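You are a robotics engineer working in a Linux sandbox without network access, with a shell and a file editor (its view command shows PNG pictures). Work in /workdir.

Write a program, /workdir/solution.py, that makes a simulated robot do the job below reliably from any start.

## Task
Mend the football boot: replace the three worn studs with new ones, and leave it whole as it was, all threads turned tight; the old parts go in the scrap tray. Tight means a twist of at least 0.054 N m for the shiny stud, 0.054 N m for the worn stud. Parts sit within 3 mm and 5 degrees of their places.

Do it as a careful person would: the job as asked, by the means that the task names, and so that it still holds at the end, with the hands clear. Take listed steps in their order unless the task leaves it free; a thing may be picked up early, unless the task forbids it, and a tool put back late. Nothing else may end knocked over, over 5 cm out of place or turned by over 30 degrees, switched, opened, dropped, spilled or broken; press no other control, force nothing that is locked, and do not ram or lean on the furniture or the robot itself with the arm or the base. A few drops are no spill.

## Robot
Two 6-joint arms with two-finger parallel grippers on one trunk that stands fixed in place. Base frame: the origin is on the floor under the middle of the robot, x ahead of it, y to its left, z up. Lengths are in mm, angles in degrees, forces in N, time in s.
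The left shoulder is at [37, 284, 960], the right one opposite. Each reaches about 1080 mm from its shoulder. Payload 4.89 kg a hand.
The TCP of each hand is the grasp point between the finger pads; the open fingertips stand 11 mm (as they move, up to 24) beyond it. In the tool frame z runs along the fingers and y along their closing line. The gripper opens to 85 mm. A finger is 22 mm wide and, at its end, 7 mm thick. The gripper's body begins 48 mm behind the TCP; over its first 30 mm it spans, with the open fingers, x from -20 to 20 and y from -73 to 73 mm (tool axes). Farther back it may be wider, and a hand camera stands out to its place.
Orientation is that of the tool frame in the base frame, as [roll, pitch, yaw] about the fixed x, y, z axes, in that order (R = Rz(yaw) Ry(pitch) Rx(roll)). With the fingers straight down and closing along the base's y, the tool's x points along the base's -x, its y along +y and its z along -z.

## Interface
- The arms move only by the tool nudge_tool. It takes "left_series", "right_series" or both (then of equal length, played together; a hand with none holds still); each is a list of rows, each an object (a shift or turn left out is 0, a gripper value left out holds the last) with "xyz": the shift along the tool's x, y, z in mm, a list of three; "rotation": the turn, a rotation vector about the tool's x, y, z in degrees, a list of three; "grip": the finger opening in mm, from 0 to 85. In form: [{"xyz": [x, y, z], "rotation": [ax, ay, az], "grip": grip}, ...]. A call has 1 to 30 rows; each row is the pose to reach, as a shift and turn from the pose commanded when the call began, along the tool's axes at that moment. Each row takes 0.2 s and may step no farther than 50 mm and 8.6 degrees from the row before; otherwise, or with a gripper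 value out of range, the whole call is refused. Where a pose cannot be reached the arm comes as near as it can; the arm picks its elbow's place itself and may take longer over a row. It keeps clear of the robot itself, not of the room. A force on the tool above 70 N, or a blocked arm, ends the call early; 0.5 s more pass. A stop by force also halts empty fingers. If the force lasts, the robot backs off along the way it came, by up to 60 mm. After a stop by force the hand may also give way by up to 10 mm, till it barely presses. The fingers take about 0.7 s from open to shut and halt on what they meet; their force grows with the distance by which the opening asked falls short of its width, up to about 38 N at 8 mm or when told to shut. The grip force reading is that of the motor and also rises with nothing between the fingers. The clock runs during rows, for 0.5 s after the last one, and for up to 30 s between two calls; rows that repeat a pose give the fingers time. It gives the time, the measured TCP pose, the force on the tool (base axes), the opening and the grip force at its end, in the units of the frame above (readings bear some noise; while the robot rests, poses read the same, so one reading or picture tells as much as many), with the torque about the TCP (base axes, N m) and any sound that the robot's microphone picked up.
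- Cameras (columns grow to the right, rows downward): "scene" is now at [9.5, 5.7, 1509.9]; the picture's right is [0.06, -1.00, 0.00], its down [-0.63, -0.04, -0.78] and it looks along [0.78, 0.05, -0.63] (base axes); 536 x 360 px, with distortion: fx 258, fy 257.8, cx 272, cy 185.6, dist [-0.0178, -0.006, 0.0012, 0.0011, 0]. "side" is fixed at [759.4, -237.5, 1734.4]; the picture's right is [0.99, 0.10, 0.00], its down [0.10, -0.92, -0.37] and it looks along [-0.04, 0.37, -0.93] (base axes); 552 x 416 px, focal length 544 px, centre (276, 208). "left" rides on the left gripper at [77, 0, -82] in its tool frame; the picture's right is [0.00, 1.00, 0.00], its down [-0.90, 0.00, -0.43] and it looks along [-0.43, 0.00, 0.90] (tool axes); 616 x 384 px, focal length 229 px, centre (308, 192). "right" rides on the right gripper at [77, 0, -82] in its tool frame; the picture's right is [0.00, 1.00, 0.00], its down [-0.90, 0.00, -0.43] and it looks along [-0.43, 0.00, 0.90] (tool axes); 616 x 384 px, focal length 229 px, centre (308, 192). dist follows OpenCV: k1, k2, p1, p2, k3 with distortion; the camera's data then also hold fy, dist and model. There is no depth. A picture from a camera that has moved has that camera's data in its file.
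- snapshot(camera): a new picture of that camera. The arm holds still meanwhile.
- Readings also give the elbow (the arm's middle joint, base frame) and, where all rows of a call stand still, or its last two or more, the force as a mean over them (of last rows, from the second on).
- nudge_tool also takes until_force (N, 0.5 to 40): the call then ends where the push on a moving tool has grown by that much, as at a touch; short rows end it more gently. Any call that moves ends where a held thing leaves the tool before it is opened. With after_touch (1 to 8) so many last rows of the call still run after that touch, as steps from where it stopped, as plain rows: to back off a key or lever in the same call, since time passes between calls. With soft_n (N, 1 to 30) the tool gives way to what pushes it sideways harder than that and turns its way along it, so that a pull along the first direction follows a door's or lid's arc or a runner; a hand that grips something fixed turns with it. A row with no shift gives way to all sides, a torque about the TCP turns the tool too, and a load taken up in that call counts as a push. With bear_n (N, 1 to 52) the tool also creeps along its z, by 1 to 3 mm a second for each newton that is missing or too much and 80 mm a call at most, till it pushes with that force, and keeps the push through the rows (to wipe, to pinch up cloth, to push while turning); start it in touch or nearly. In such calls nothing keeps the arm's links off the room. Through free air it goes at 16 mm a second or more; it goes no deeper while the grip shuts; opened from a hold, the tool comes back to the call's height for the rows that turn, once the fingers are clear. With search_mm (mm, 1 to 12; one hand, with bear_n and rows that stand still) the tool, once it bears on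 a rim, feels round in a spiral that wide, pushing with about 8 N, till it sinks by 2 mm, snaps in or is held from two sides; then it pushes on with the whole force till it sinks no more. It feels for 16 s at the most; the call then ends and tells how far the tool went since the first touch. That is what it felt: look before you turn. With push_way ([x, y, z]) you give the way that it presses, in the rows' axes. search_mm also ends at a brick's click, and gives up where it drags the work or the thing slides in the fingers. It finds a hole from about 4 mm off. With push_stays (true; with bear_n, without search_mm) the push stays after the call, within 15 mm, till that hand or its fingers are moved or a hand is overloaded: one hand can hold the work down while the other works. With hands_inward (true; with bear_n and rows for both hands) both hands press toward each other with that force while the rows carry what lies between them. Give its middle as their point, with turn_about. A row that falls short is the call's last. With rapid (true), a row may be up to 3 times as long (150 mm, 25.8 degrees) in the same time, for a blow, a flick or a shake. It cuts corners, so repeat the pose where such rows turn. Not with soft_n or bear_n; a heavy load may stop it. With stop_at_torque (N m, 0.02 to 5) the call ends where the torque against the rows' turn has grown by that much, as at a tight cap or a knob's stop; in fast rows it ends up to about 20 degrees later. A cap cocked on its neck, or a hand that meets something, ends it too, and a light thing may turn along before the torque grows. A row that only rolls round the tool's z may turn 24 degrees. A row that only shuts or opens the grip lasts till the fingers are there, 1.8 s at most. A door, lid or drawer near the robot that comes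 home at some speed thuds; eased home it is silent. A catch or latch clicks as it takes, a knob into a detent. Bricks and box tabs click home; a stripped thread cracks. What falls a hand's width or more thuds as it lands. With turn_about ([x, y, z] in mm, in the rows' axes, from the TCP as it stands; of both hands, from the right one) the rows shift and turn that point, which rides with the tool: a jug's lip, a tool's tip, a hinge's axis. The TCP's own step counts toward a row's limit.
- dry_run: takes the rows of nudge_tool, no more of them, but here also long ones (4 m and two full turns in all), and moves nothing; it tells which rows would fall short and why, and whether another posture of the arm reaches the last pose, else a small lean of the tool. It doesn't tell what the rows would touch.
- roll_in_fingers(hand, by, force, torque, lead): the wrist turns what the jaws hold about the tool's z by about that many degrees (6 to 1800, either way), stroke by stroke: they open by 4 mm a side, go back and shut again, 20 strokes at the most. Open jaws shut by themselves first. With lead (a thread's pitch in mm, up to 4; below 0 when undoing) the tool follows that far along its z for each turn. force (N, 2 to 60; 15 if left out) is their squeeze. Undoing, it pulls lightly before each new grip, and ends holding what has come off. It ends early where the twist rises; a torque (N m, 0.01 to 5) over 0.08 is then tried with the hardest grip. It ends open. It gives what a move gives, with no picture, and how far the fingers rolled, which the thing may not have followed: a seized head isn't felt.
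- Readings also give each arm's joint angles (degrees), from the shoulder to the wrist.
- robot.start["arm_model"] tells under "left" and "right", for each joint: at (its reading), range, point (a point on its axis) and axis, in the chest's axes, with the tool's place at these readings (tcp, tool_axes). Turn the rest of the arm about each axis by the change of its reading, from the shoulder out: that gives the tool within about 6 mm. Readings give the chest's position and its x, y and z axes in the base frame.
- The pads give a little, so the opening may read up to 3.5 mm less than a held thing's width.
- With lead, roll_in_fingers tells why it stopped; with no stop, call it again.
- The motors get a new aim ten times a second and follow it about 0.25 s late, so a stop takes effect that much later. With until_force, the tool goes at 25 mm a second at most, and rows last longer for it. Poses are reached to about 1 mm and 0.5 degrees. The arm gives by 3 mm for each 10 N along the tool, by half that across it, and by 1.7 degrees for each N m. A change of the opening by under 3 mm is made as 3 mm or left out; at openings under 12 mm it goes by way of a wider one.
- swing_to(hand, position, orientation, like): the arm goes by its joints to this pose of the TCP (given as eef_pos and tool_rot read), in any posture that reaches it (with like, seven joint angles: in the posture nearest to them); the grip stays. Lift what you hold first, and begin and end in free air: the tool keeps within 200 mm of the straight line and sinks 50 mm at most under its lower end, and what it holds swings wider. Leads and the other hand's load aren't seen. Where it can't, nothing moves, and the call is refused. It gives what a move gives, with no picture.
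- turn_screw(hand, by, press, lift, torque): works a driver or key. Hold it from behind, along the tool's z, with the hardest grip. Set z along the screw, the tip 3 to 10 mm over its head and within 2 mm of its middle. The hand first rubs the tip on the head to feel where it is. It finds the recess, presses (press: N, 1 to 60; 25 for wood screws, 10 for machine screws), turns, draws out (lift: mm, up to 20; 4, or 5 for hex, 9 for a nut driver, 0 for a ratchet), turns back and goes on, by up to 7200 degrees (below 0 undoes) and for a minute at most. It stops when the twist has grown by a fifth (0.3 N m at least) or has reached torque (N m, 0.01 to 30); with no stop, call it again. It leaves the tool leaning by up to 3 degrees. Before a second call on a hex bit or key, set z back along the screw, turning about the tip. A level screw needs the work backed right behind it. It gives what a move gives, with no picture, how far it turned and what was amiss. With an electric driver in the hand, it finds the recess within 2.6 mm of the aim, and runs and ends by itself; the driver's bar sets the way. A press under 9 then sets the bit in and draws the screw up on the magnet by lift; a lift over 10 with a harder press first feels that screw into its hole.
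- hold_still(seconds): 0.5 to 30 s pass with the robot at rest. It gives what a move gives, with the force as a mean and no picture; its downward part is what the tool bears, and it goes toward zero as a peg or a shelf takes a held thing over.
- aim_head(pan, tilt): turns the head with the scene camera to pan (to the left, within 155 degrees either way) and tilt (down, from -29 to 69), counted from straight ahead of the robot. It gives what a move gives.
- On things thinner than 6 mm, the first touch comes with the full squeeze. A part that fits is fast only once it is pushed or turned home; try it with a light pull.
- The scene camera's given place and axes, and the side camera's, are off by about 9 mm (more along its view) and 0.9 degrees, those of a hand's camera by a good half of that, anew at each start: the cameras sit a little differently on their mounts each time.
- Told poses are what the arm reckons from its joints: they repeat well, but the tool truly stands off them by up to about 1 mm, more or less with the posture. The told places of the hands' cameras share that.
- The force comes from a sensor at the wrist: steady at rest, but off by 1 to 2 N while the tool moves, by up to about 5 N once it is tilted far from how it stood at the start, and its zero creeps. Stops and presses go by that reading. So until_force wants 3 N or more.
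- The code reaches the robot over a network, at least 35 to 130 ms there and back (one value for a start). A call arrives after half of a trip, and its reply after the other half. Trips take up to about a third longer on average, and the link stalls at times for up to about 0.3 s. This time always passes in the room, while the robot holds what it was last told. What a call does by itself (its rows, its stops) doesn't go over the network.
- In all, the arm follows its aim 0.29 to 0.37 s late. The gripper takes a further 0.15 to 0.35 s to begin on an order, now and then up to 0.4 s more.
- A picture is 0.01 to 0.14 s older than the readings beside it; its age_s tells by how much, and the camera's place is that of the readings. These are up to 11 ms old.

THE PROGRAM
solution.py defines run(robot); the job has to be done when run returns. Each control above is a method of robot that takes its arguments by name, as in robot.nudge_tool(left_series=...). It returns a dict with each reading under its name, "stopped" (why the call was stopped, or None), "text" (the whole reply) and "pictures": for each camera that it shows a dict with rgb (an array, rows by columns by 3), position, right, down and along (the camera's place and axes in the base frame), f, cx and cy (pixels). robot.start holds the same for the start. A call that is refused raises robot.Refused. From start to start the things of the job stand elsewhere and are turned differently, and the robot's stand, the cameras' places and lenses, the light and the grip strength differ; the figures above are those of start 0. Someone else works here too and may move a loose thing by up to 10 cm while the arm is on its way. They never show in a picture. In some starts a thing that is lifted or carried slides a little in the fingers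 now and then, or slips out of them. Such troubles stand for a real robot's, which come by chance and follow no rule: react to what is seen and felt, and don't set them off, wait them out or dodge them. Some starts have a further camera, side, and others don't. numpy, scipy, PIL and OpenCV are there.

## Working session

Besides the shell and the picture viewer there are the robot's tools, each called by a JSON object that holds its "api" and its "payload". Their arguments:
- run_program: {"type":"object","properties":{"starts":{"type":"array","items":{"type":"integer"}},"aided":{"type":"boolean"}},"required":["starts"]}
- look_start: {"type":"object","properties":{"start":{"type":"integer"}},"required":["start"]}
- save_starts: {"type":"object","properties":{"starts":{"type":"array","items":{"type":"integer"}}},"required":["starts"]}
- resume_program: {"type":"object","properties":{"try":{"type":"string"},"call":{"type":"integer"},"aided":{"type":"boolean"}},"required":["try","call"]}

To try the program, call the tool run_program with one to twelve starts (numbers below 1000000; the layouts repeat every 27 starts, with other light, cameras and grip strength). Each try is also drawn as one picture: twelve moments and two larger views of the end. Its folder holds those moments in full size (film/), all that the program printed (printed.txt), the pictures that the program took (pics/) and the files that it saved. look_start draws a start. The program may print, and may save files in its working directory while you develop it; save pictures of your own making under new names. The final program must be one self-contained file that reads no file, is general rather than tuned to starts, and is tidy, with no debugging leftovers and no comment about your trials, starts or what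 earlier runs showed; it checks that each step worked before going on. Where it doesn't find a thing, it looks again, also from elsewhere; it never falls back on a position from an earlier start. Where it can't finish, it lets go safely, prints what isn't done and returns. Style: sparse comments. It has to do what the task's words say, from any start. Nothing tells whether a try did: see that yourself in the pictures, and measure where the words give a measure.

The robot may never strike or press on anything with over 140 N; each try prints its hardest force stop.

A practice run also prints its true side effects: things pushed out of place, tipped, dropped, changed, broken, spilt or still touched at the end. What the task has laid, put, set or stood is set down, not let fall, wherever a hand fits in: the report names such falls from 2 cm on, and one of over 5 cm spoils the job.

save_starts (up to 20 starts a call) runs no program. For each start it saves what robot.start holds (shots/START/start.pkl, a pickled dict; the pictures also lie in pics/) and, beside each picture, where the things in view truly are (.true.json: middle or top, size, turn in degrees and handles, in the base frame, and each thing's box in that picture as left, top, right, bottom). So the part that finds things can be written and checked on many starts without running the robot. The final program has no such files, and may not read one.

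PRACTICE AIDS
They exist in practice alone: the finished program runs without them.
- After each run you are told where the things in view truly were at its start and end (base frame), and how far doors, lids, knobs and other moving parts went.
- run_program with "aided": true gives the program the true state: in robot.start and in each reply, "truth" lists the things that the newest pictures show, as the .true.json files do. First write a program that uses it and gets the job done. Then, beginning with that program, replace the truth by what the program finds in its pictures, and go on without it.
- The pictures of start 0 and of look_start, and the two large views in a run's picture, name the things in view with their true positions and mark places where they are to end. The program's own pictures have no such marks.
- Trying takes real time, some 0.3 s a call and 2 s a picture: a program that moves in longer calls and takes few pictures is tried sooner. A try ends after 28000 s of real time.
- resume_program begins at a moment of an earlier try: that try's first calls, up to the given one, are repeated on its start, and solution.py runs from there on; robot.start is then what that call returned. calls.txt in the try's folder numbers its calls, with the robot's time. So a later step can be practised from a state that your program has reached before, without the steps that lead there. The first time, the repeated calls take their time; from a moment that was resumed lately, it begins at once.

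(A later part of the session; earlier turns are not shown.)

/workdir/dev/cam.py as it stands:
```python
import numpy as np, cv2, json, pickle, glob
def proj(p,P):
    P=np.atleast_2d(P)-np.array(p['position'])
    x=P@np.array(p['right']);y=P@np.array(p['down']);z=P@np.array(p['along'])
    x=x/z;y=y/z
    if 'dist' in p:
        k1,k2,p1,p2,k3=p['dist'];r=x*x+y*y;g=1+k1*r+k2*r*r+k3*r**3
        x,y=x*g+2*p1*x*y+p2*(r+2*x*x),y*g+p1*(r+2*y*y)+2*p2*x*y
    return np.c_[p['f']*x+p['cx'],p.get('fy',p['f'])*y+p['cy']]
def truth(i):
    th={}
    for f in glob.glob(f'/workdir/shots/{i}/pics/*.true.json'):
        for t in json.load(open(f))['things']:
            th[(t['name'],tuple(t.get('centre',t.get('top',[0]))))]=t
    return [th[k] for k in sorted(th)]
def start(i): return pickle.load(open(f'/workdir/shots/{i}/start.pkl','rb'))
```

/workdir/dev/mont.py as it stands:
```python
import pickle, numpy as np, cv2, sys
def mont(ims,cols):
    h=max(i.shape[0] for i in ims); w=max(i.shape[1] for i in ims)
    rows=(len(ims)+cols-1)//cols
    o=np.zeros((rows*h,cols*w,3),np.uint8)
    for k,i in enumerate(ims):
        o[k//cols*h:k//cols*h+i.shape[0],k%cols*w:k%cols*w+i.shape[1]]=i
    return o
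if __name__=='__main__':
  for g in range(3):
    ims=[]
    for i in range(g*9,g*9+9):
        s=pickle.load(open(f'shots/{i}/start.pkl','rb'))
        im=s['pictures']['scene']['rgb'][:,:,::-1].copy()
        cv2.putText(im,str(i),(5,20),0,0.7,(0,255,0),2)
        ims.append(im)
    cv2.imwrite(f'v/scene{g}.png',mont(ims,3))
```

View /workdir/v/side0.png

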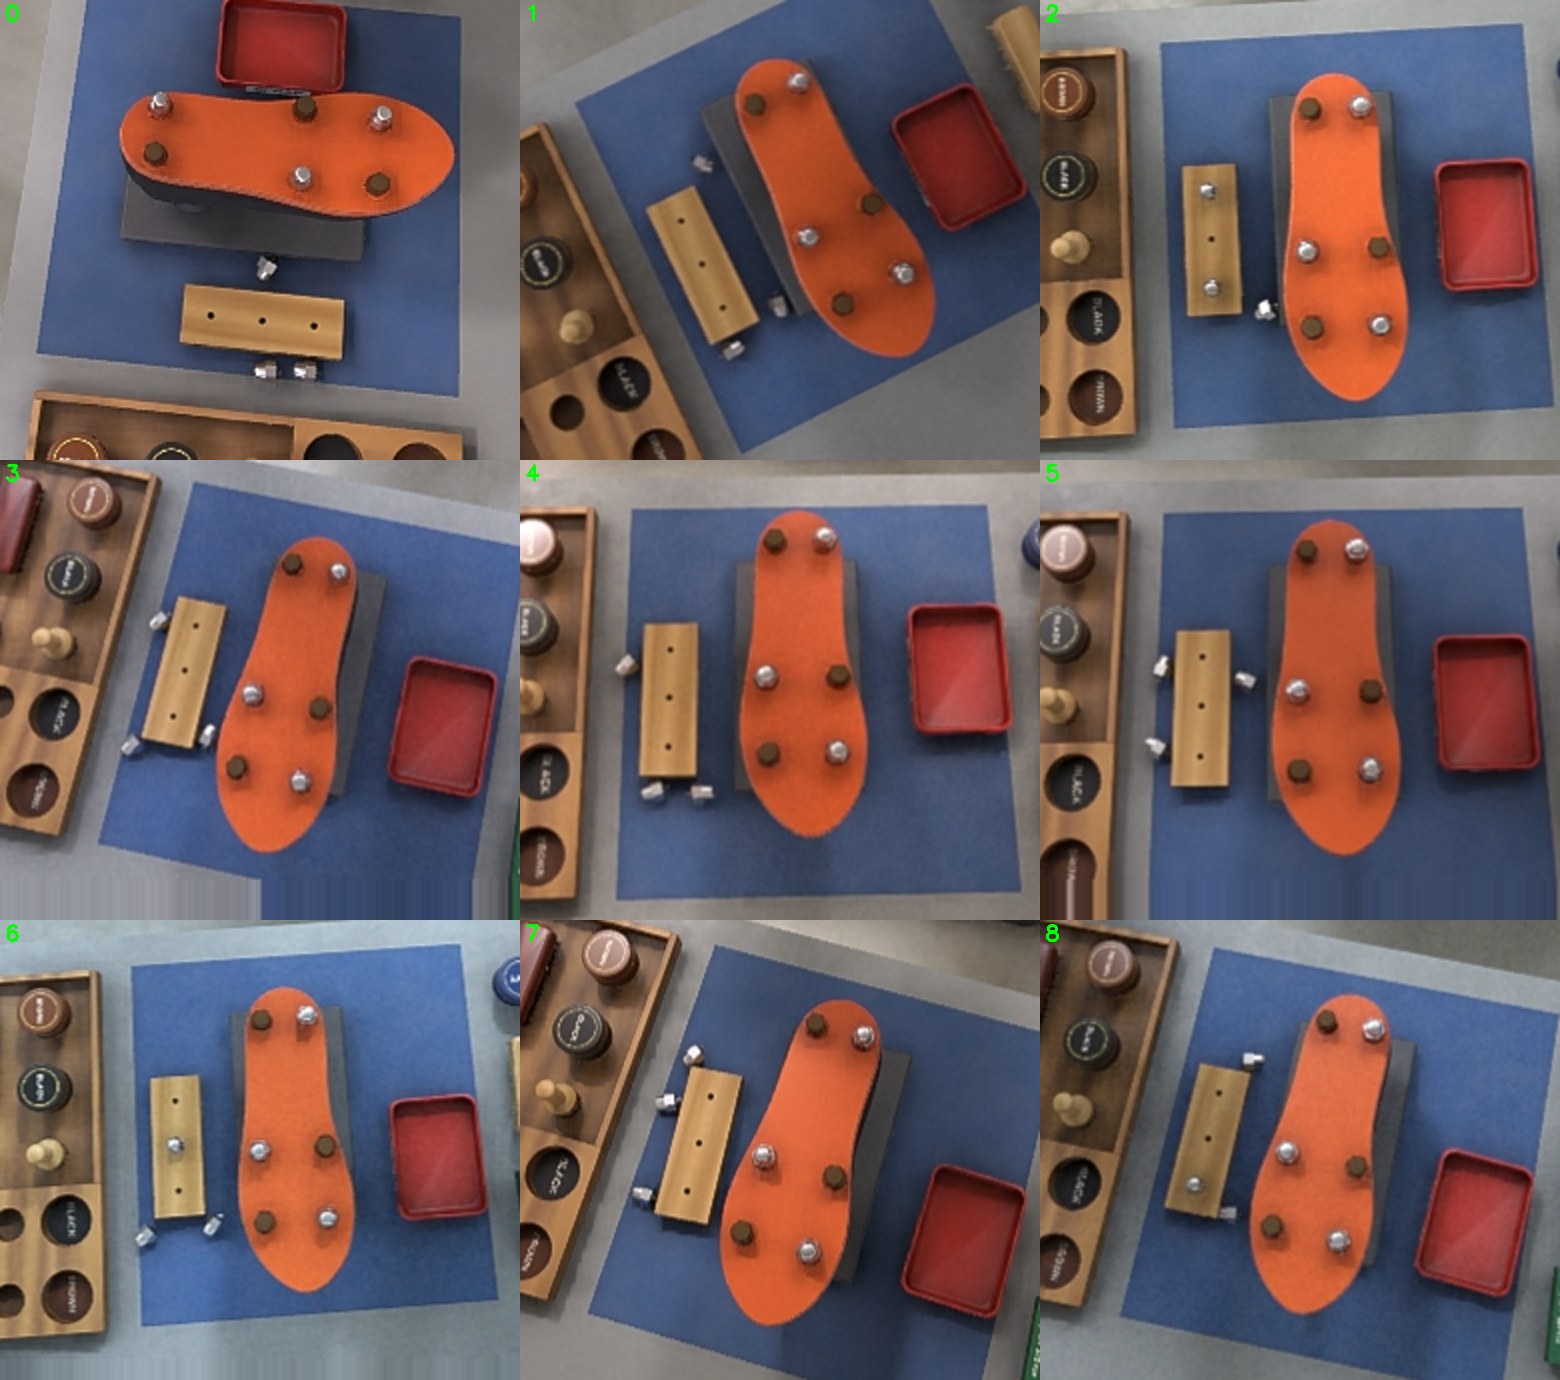

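View /workdir/v/side1.png

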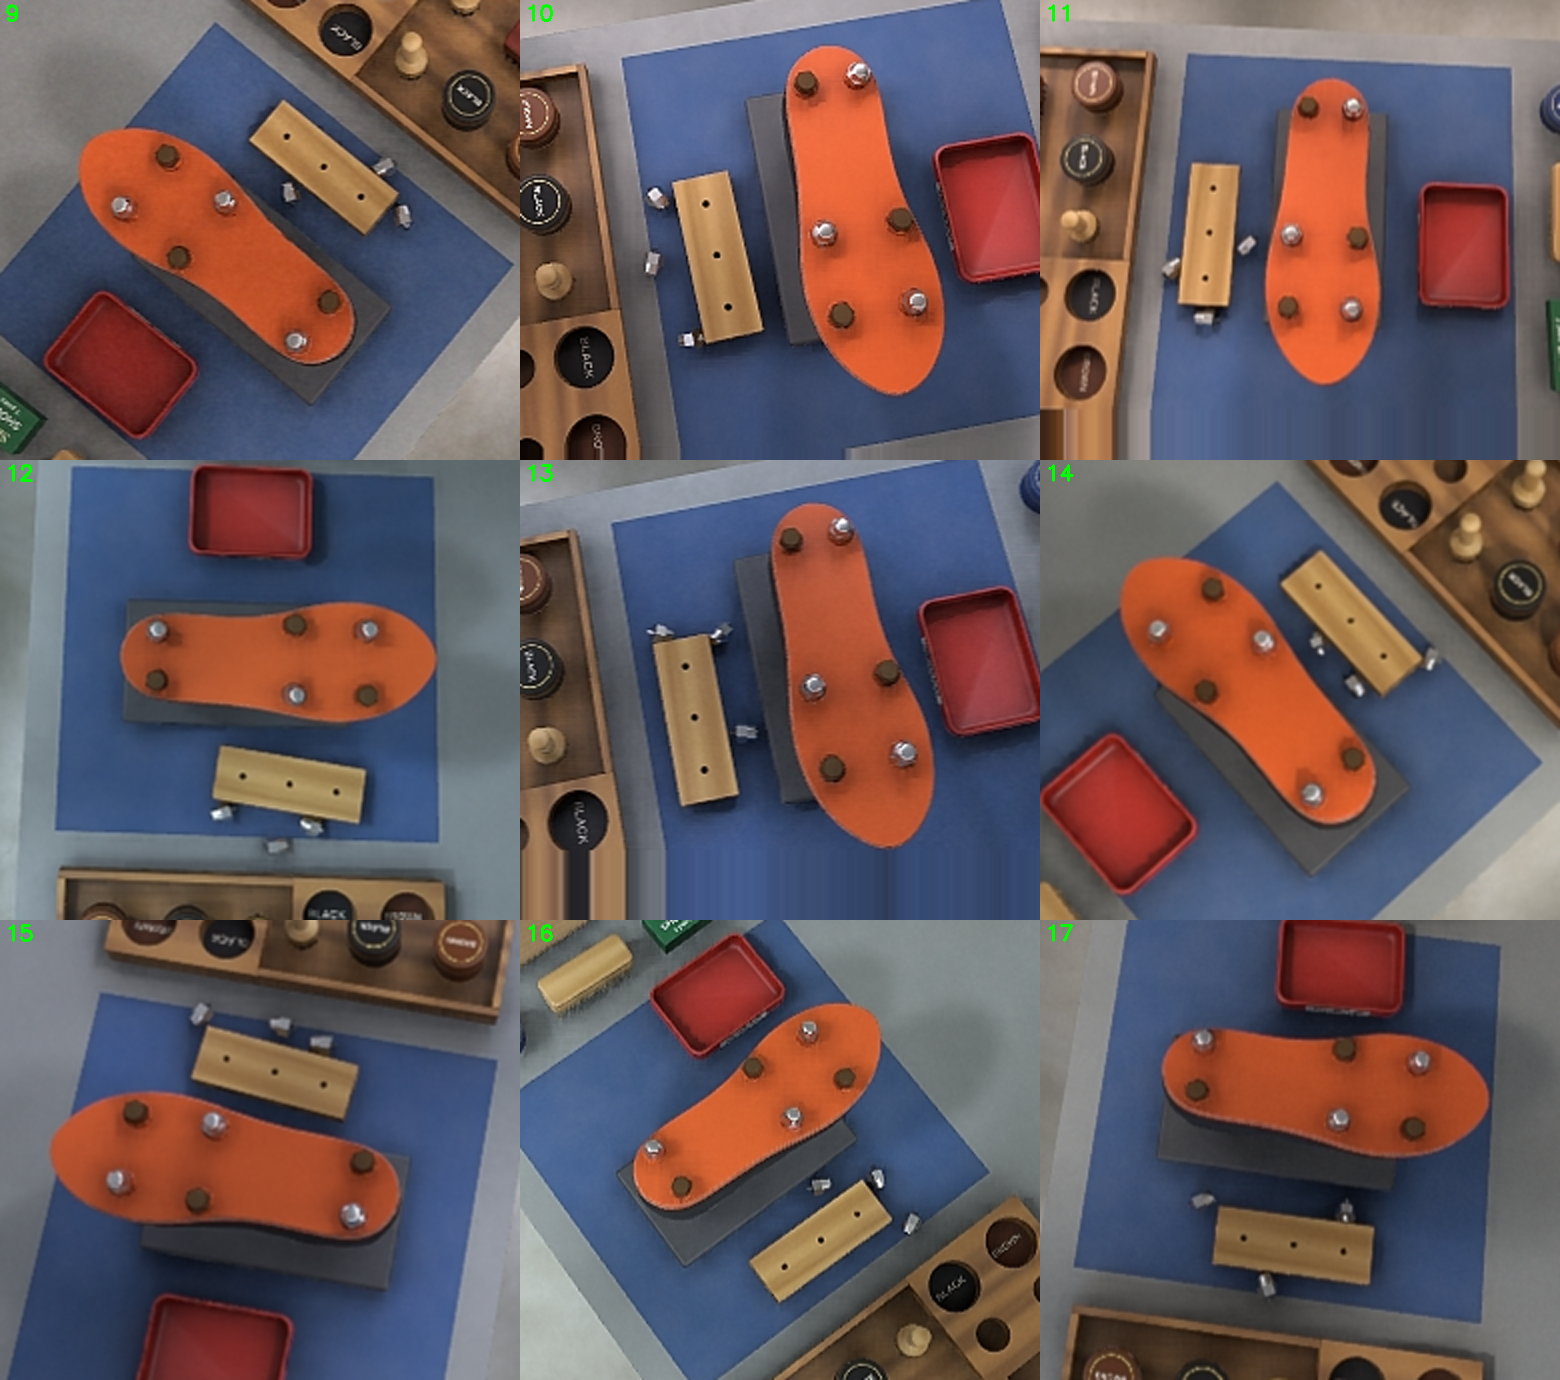

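View /workdir/v/side2.png

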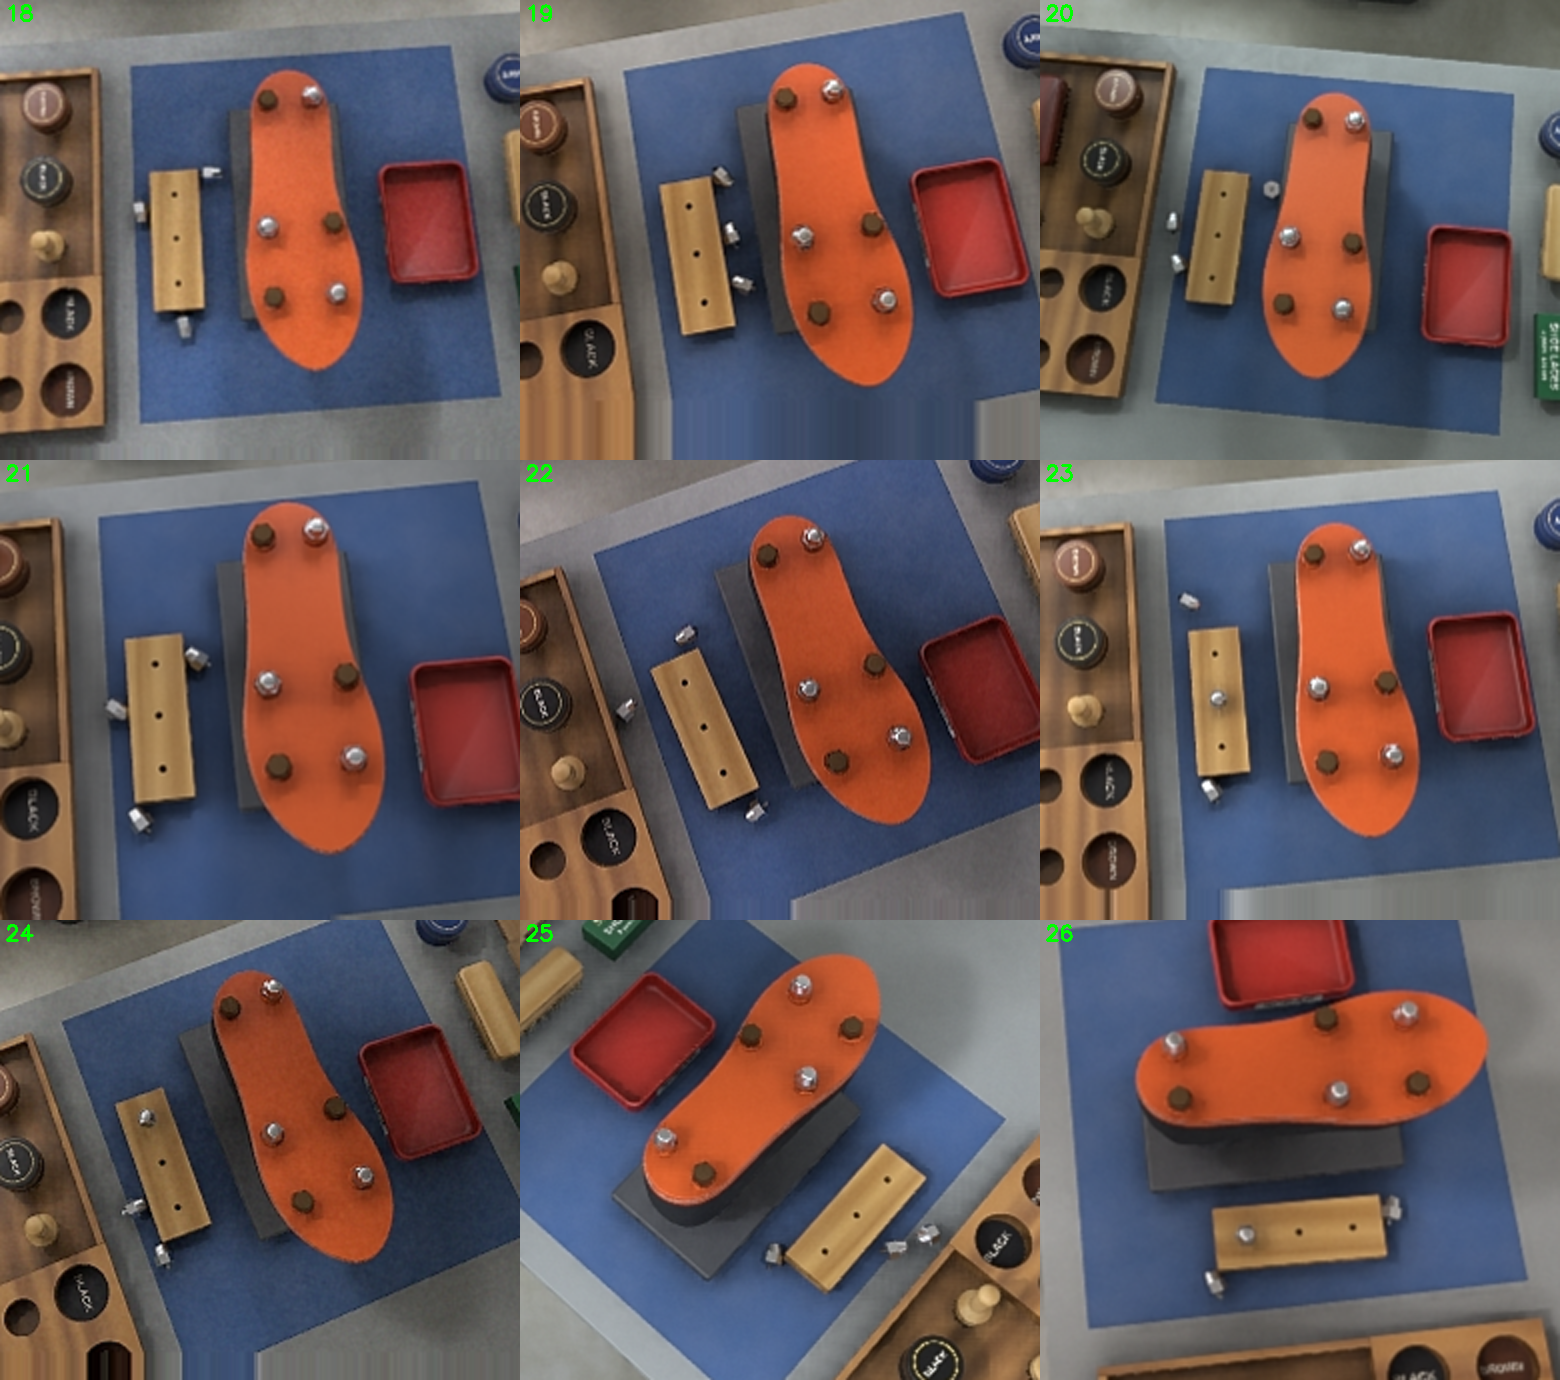

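```bash
cd /workdir && cat > dev/base.py <<'E'
import numpy as np, cv2, pickle, json, time
from scipy.spatial.transform import Rotation as Rot

def rotz(a): return Rot.from_euler('z', a, degrees=True).as_matrix()
def down(yaw, pitch=0.0):
    """tool straight down, camera toward the robot for yaw 0"""
    return rotz(yaw) @ np.diag([-1., 1., -1.]) @ Rot.from_euler('y', pitch, degrees=True).as_matrix()

class Bot:
    def __init__(s, robot):
        s.r = robot; s.last = robot.start; s.n = 0; s.log=[]
    def pose(s, h):
        return np.array(s.last[h+'_eef_pos'], float), Rot.from_euler('xyz', s.last[h+'_tool_rot'], degrees=True).as_matrix()
    def rows(s, h, p, R, grip=None, step=45., turn=8.):
        p0, R0 = s.pose(h)
        R = R0 if R is None else R
        d = R0.T @ (np.array(p, float) - p0); rv = Rot.from_matrix(R0.T @ R).as_rotvec(degrees=True)
        n = max(1, int(np.ceil(max(np.linalg.norm(d)/step, np.linalg.norm(rv)/turn))))
        out = [dict(xyz=(d*k/n).tolist(), rotation=(rv*k/n).tolist()) for k in range(1, n+1)]
        if grip is not None:
            for o in out: o['grip'] = float(grip)
        return out
    def move(s, h, p, R=None, grip=None, step=45., turn=8., **kw):
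        while True:
            rows = s.rows(h, p, R, grip, step, turn)
            s.last = s.r.nudge_tool(**{h+'_series': rows[:30]}, **kw)
            if len(rows) <= 30 or s.last['stopped']: break
        if s.last['stopped']: print('stopped', s.last['stopped'])
        return s.last
    def snap(s, cam, tag=''):
        o = s.r.snapshot(camera=cam)
        pic = o['pictures'][cam]
        s.log.append(dict(tag=tag, cam=cam, pic=pic, truth=o.get('truth'), state={k:v for k,v in s.last.items() if k not in('pictures','truth')}))
        return pic
    def dump(s, name='log.pkl'):
        pickle.dump(s.log, open(name,'wb'))
E
cat > dev/e1.py <<'E'
def run(robot):
    b = Bot(robot)
    print(robot.start.keys())
    print(robot.start['truth'])
    h='right'
    t=time.time()
    o=b.move(h,[760,-110,1050],down(0)); print(o.keys(), o['pictures'].keys() if 'pictures' in o else None); print(o['text']); print(time.time()-t)
    b.snap(h)
    o=robot.snapshot(camera='scene'); print(o.keys(), o['text'])
    b.move(h,[800,-130,960],down(0)); b.snap(h)
    b.move(h,[840,-146,860],down(0)); b.snap(h)
    b.move(h,[843,-146,800],down(0)); b.snap(h)
    b.move(h,[843,-146,800],down(90)); b.snap(h)
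    b.move(h,[843,-146,780],down(90)); b.snap(h); b.snap('side')
    b.move(h,[843,-146,1000],down(90)); b.snap(h)
    b.move(h,[831,10,960],down(90)); b.snap(h)
    b.move(h,[831,44,940],down(90)); b.snap(h)
    b.move(h,[716,-6,930],down(90)); b.snap(h)
    b.move(h,[716,-6,1000],down(90))
    b.move(h,[716,-200,1000],down(90))
    b.move(h,[800,-160,900],down(90,-45)); b.snap(h)
    b.snap('left')
    print(b.last['text'])
    b.dump()
E
cat dev/base.py dev/e1.py > solution.py
```

```text
(no output)
```

{"api": "run_program", "payload": {"starts": [0], "aided": true}}

```text
start 0: the program ran to its end; ended at 24 s after 27 calls; force stops 0; side effects: none; picture: runs/003_start0/film.png
truly, at the start (base frame, mm): shiny stud middle [826.0, -146.0, 749.0], turned -169.0 degrees; shiny stud middle [716.0, 35.0, 909.0], turned 0.0 degrees; shiny stud middle [831.0, -14.0, 909.0], turned 0.0 degrees; shiny stud middle [860.0, -143.0, 749.0], turned 176.0 degrees; shiny stud middle [819.0, -56.0, 751.0], turned 109.0 degrees; shiny stud middle [891.0, 41.0, 909.0], turned 0.0 degrees; worn stud middle [716.0, -6.0, 906.0], turned 0.0 degrees; worn stud middle [831.0, 44.0, 906.0], turned 0.0 degrees; worn stud middle [891.0, -13.0, 906.0], turned 0.0 degrees; scrap tray top [818.0, 155.0, 745.0], turned 0.0 degrees; navy cream jar middle [673.0, 263.0, 761.0], turned -90.0 degrees
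truly, at the end (base frame, mm): shiny stud middle [826.0, -146.0, 749.0], turned -169.0 degrees; shiny stud middle [716.0, 35.0, 909.0], turned 0.0 degrees; shiny stud middle [831.0, -14.0, 909.0], turned 0.0 degrees; shiny stud middle [860.0, -143.0, 749.0], turned 176.0 degrees; shiny stud middle [819.0, -56.0, 751.0], turned 109.0 degrees; shiny stud middle [891.0, 41.0, 909.0], turned 0.0 degrees; worn stud middle [716.0, -6.0, 906.0], turned 0.0 degrees; worn stud middle [831.0, 44.0, 906.0], turned 0.0 degrees; worn stud middle [891.0, -13.0, 906.0], turned 0.0 degrees; scrap tray top [818.0, 155.0, 745.0], turned 0.0 degrees; dauber brush middle [818.0, -233.0, 787.0], turned -90.0 degrees; stud rack middle [818.0, -105.0, 751.0], turned 0.0 degrees; black cream jar middle [752.0, -236.0, 769.0], turned 0.0 degrees; football boot middle [818.0, 15.0, 822.0], turned 0.0 degrees; shine caddy middle [810.0, -273.0, 754.0], turned 0.0 degrees; brown cream jar middle [674.0, -236.0, 769.0], turned 0.0 degrees
 915.0]}, {'name': 'worn stud', 'centre': [891.0, -13.0, 906.0], 'size': [16.0, 18.0, 18.0], 'yaw': 0.0, 'tilt': 0, 'foot_top_z': [897.0, 915.0]}, {'name': 'scrap tray', 'top': [818.0, 155.0, 745.0], 'size': [114.0, 84.0], 'yaw': 0.0}, {'name': 'navy cream jar', 'centre': [673.0, 263.0, 761.0], 'size': [48.0, 48.0, 42.0], 'yaw': -90.0, 'tilt': 0, 'foot_top_z': [740.0, 782.0]}]
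dict_keys(['stopped', 'text', 'time', 'left_eef_pos', 'left_tool_rot', 'left_contact_force', 'left_wrist_torque', 'left_width', 'left_finger_force', 'left_joint angles', 'left_elbow', 'right_eef_pos', 'right_tool_rot', 'right_contact_force', 'right_wrist_torque', 'right_width', 'right_finger_force', 'right_joint angles', 'right_elbow', "right joints allow a turn about the tool's z of", 'chest position', 'chest axes', 'head pan, tilt', 'truth', 'pictures']) dict_keys([])
time: 3.0
left_eef_pos: [521.4, 205.2, 1157.1]
left_tool_rot: [180.0, 0.0, 179.9]
left_contact_force: [0.4, -0.2, -0.6]
left_wrist_torque: [0.02, 0.04, -0.02]
left_width: 85.2
left_finger_force: 0.1
left_joint angles: [9.7, -0.1, 0.0, 88.1, 87.9, 90.0, 9.6]
left_elbow: [57.9, 413.0, 1384.9]
right_eef_pos: [759.7, -109.9, 1050.0]
right_tool_rot: [179.9, 0.1, 179.9]
right_contact_force: [-0.2, -0.7, -0.1]
right_wrist_torque: [0.09, -0.04, 0.01]
right_width: 85.2
right_finger_force: 0.1
right_joint angles: [13.8, 37.9, 0.0, 52.6, 90.6, 90.0, 13.9]
right_elbow: [312.0, -351.1, 1295.0]
right joints allow a turn about the tool's z of: [160.0, -180.0]
chest position: [-0.2, 0.1, 959.9]
chest axes: [[1.0, 0.0, 0.0], [0.0, 1.0, 0.0], [0.0, 0.0, 1.0]]
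head pan, tilt: [3.4, 38.9]
3.0098726749420166
dict_keys(['stopped', 'text', 'taken', 'truth', 'pictures']) taken
time: 24.0
left_eef_pos: [521.3, 205.2, 1157.2]
left_tool_rot: [180.0, 0.0, 179.9]
left_contact_force: [0.6, -0.1, -0.7]
left_wrist_torque: [0.01, 0.06, -0.02]
left_width: 85.2
left_finger_force: 0.1
left_joint angles: [9.7, -0.2, 0.0, 88.1, 87.9, 90.0, 9.6]
left_elbow: [57.9, 413.0, 1384.9]
right_eef_pos: [800.1, -159.8, 899.0]
right_tool_rot: [179.8, 44.8, -90.1]
right_contact_force: [0.3, 0.7, 0.7]
right_wrist_torque: [-0.15, 0.02, 0.08]
right_width: 85.2
right_finger_force: 0.1
right_joint angles: [-3.4, 43.4, 0.0, 75.9, 115.8, 45.3, -94.8]
right_elbow: [352.0, -431.0, 1269.0]
right joints allow a turn about the tool's z of: [270.0, -80.0]
chest position: [-0.2, 0.1, 959.9]
chest axes: [[1.0, 0.0, 0.0], [0.0, 1.0, 0.0], [0.0, 0.0, 1.0]]
head pan, tilt: [3.4, 38.9]
```

```bash
cd /workdir && ls -R runs/003_start0 | head -60; cat runs/003_start0/calls.txt | head -30; python3 - <<'E'
import pickle,glob
L=pickle.load(open(glob.glob('runs/003_start0/**/log.pkl',recursive=True)[0],'rb'))
seen={}
for l in L:
    for t in l['truth']:
        seen[(t['name'],tuple(t.get('centre',t.get('top',[0]))))]=t
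for k in sorted(seen): print(seen[k])
E
```

```text
runs/003_start0:
calls.txt
film
film.png
log.pkl
pics
printed.txt
solution.py

runs/003_start0/film:
00_0s.png
01_0s.png
02_3s.png
03_3s.png
04_8s.png
05_8s.png
06_15s.png
07_15s.png
08_20s.png
09_20s.png
10_24s.png
11_24s.png

runs/003_start0/pics:
000_left.json
000_left.png
000_right.json
000_right.png
000_scene.json
000_scene.png
000_side.json
000_side.png
002_right.json
002_right.png
003_scene.json
003_scene.png
005_right.json
005_right.png
007_right.json
007_right.png
010_right.json
010_right.png
012_right.json
012_right.png
014_right.json
014_right.png
015_side.json
015_side.png
018_right.json
018_right.png
020_right.json
020_right.png
022_right.json
022_right.png
024_right.json
024_right.png
029_right.json
029_right.png
030_left.json
030_left.png
1 3.0 s nudge_tool
2 3.1 s snapshot
3 3.2 s snapshot
4 5.5 s nudge_tool
5 5.6 s snapshot
6 7.1 s nudge_tool
7 7.2 s snapshot
8 8.3 s nudge_tool
9 8.5 s snapshot
10 11.6 s nudge_tool
11 11.7 s snapshot
12 12.7 s nudge_tool
13 12.8 s snapshot
14 12.9 s snapshot
15 14.7 s nudge_tool
16 14.8 s snapshot
17 16.3 s nudge_tool
18 16.5 s snapshot
19 17.4 s nudge_tool
20 17.5 s snapshot
21 19.0 s nudge_tool
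22 19.1 s snapshot
23 20.3 s nudge_tool
24 22.0 s nudge_tool
25 24.0 s nudge_tool
26 24.1 s snapshot
27 24.2 s snapshot
{'name': 'black cream jar', 'centre': [752.0, -236.0, 769.0], 'size': [48.0, 48.0, 42.0], 'yaw': 0.0, 'tilt': 0, 'foot_top_z': [748.0, 790.0]}
{'name': 'brown cream jar', 'centre': [674.0, -236.0, 769.0], 'size': [48.0, 48.0, 42.0], 'yaw': 0.0, 'tilt': 0, 'foot_top_z': [748.0, 790.0]}
{'name': 'dauber brush', 'centre': [818.0, -313.0, 787.0], 'size': [30.0, 30.0, 78.0], 'yaw': -90.0, 'tilt': 0, 'foot_top_z': [748.0, 825.0]}
{'name': 'dauber brush', 'centre': [818.0, -233.0, 787.0], 'size': [30.0, 30.0, 78.0], 'yaw': -90.0, 'tilt': 0, 'foot_top_z': [748.0, 825.0]}
{'name': 'football boot', 'centre': [818.0, 15.0, 822.0], 'size': [269.0, 120.0, 161.0], 'yaw': 0.0, 'tilt': 0, 'foot_top_z': [741.0, 902.0]}
{'name': 'lace box', 'centre': [910.0, 263.0, 753.0], 'size': [85.0, 42.0, 26.0], 'yaw': 2.0, 'tilt': 0, 'foot_top_z': [740.0, 766.0]}
{'name': 'scrap tray', 'top': [818.0, 155.0, 745.0], 'size': [114.0, 84.0], 'yaw': 0.0}
{'name': 'scrap tray', 'centre': [818.0, 155.0, 754.0], 'size': [120.0, 90.0, 25.0], 'yaw': 0.0, 'tilt': 0, 'foot_top_z': [741.0, 766.0]}
{'name': 'shine caddy', 'centre': [810.0, -273.0, 754.0], 'size': [360.0, 182.0, 28.0], 'yaw': 0.0, 'tilt': 0, 'foot_top_z': [740.0, 768.0]}
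{'name': 'shiny stud', 'centre': [716.0, 35.0, 909.0], 'size': [16.0, 18.0, 24.0], 'yaw': 0.0, 'tilt': 0, 'foot_top_z': [897.0, 922.0]}
{'name': 'shiny stud', 'centre': [819.0, -56.0, 751.0], 'size': [16.0, 18.0, 24.0], 'yaw': 109.0, 'tilt': 113, 'foot_top_z': [736.0, 766.0]}
{'name': 'shiny stud', 'centre': [826.0, -146.0, 749.0], 'size': [16.0, 18.0, 24.0], 'yaw': -169.0, 'tilt': 90, 'foot_top_z': [741.0, 757.0]}
{'name': 'shiny stud', 'centre': [831.0, -14.0, 909.0], 'size': [16.0, 18.0, 24.0], 'yaw': 0.0, 'tilt': 0, 'foot_top_z': [897.0, 922.0]}
{'name': 'shiny stud', 'centre': [860.0, -143.0, 749.0], 'size': [16.0, 18.0, 24.0], 'yaw': 176.0, 'tilt': 90, 'foot_top_z': [741.0, 757.0]}
{'name': 'shiny stud', 'centre': [891.0, 41.0, 909.0], 'size': [16.0, 18.0, 24.0], 'yaw': 0.0, 'tilt': 0, 'foot_top_z': [897.0, 922.0]}
{'name': 'stud rack', 'centre': [818.0, -105.0, 751.0], 'size': [140.0, 50.0, 20.0], 'yaw': 0.0, 'tilt': 0, 'foot_top_z': [741.0, 761.0]}
{'name': 'suede brush', 'centre': [783.0, 263.0, 760.0], 'size': [100.0, 36.0, 40.0], 'yaw': -2.0, 'tilt': 0, 'foot_top_z': [740.0, 780.0]}
{'name': 'worn stud', 'centre': [716.0, -6.0, 906.0], 'size': [16.0, 18.0, 18.0], 'yaw': 0.0, 'tilt': 0, 'foot_top_z': [897.0, 915.0]}
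{'name': 'worn stud', 'centre': [831.0, 44.0, 906.0], 'size': [16.0, 18.0, 18.0], 'yaw': 0.0, 'tilt': 0, 'foot_top_z': [897.0, 915.0]}
{'name': 'worn stud', 'centre': [891.0, -13.0, 906.0], 'size': [16.0, 18.0, 18.0], 'yaw': 0.0, 'tilt': 0, 'foot_top_z': [897.0, 915.0]}
```

View /workdir/runs/003_start0/film.png

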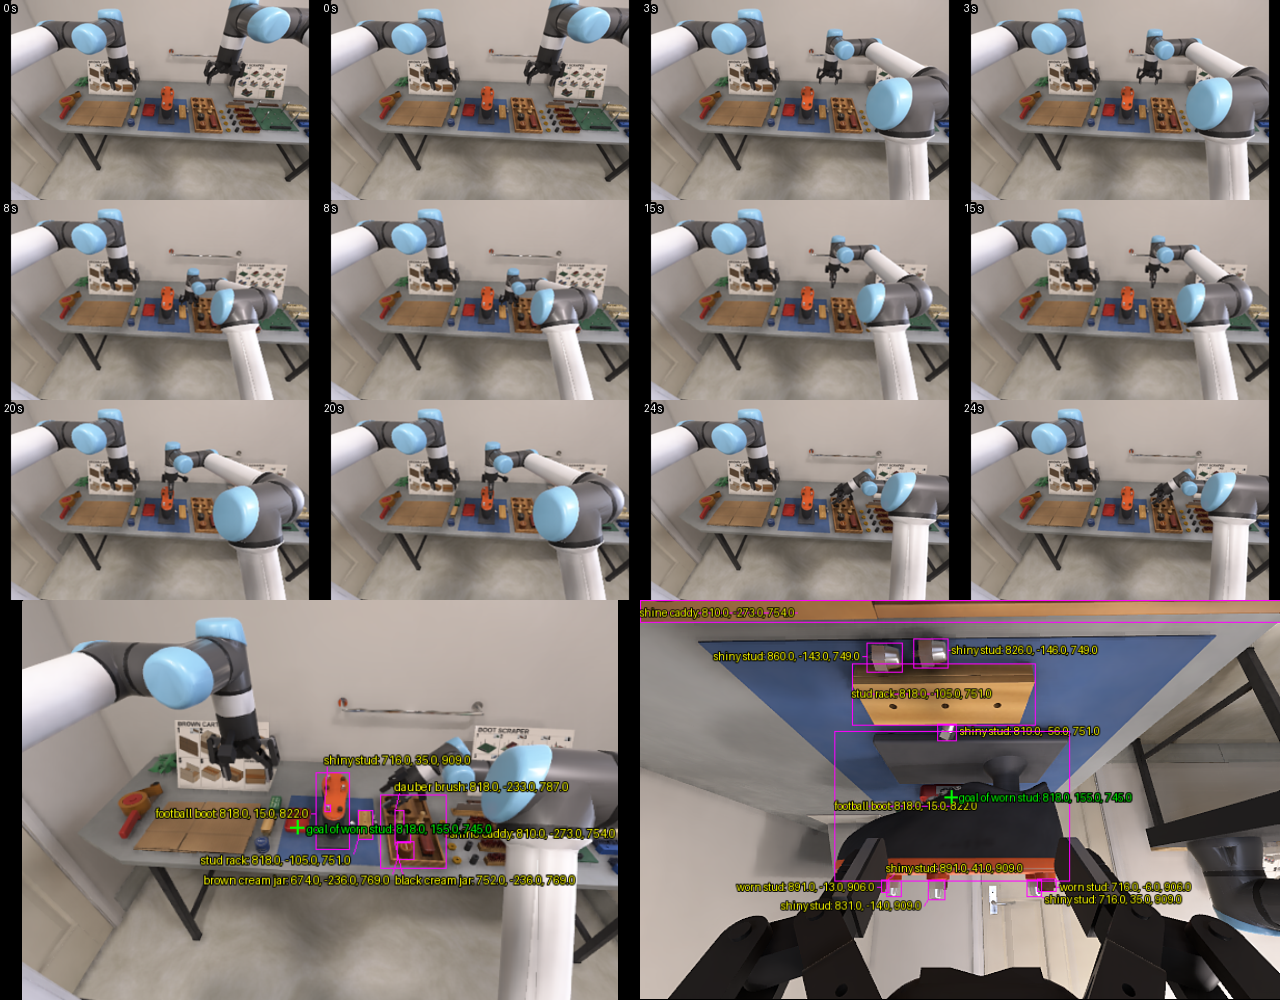

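```bash
cd /workdir && cat > dev/ml.py <<'E'
import sys; sys.path.insert(0,'/workdir/dev')
import pickle, cv2
from mont import mont
L=pickle.load(open(sys.argv[1]+'/log.pkl','rb'))
idx=eval(sys.argv[2]); cols=int(sys.argv[3]); z=float(sys.argv[4]) if len(sys.argv)>4 else 1
ims=[]
for i in idx:
    im=cv2.resize(L[i]['pic']['rgb'][:,:,::-1].copy(),None,fx=z,fy=z,interpolation=cv2.INTER_CUBIC)
    cv2.putText(im,f"{i} {L[i]['tag']}",(5,20),0,0.6,(0,255,0),2); ims.append(im)
cv2.imwrite('/workdir/v/m.png',mont(ims,cols))
E
python3 dev/ml.py runs/003_start0 "[0,1,2,3,4,5,8,9,10]" 3 1
```

```text
(no output)
```

View /workdir/v/m.png

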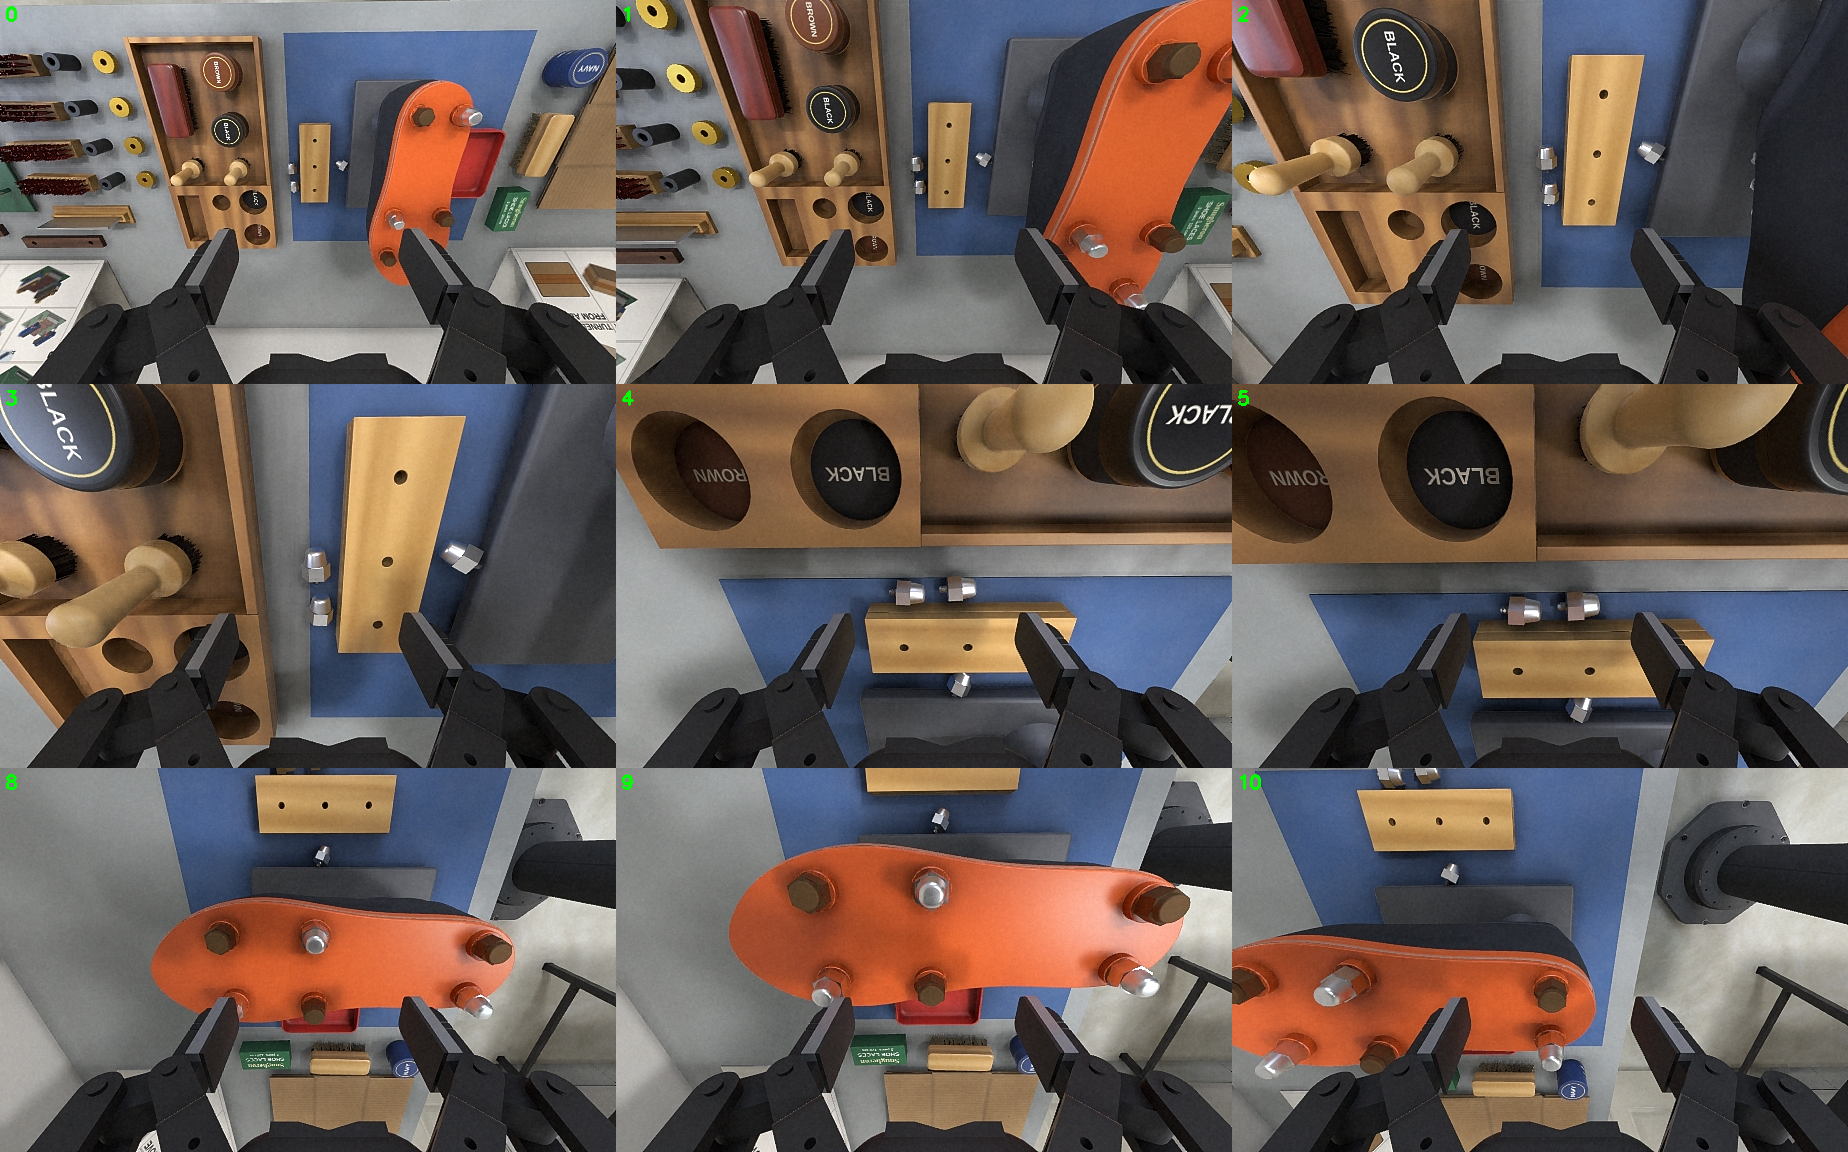

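```bash
cd /workdir && python3 - <<'E'
import sys; sys.path.insert(0,'dev')
from cam import *; from mont import mont
L=pickle.load(open('runs/003_start0/log.pkl','rb'))
ims=[]
for i,P in [(3,[826,-146,749]),(3,[819,-56,751]),(5,[860,-143,749]),(5,[826,-146,749]),(4,[860,-143,749]),(4,[819,-56,751]),(9,[716,-6,906]),(9,[716,35,909]),(10,[831,-14,909]),(10,[716,-6,906]),(10,[716,35,909]),(1,[716,-6,906])]:
    p=L[i]['pic']; c=proj(p,P)[0]
    im=cv2.getRectSubPix(p['rgb'][:,:,::-1].copy(),(80,80),(float(c[0]),float(c[1])))
    im=cv2.resize(im,None,fx=5,fy=5,interpolation=cv2.INTER_CUBIC)
    cv2.drawMarker(im,(200,200),(0,255,0),0,10)
    ims.append(im)
cv2.imwrite('v/m.png',mont(ims,4))
E
python3 dev/ml.py runs/003_start0 "[6,11]" 2 1.5; cp v/m.png v/m2.png; python3 - <<'E'
import sys; sys.path.insert(0,'/workdir/dev')
from cam import *; from mont import mont
L=pickle.load(open('/workdir/runs/003_start0/log.pkl','rb'))
ims=[]
for i,P in [(3,[826,-146,749]),(3,[819,-56,751]),(5,[860,-143,749]),(5,[826,-146,749]),(4,[860,-143,749]),(4,[819,-56,751]),(9,[716,-6,906]),(9,[716,35,909]),(10,[831,-14,909]),(10,[716,-6,906]),(10,[716,35,909]),(1,[716,-6,906])]:
    p=L[i]['pic']; c=proj(p,P)[0]
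    im=cv2.getRectSubPix(p['rgb'][:,:,::-1].copy(),(80,80),(float(c[0]),float(c[1])))
    im=cv2.resize(im,None,fx=5,fy=5,interpolation=cv2.INTER_CUBIC)
    cv2.drawMarker(im,(200,200),(0,255,0),0,10)
    ims.append(im)
cv2.imwrite('/workdir/v/m.png',mont(ims,4))
E
```

```text
(no output)
```

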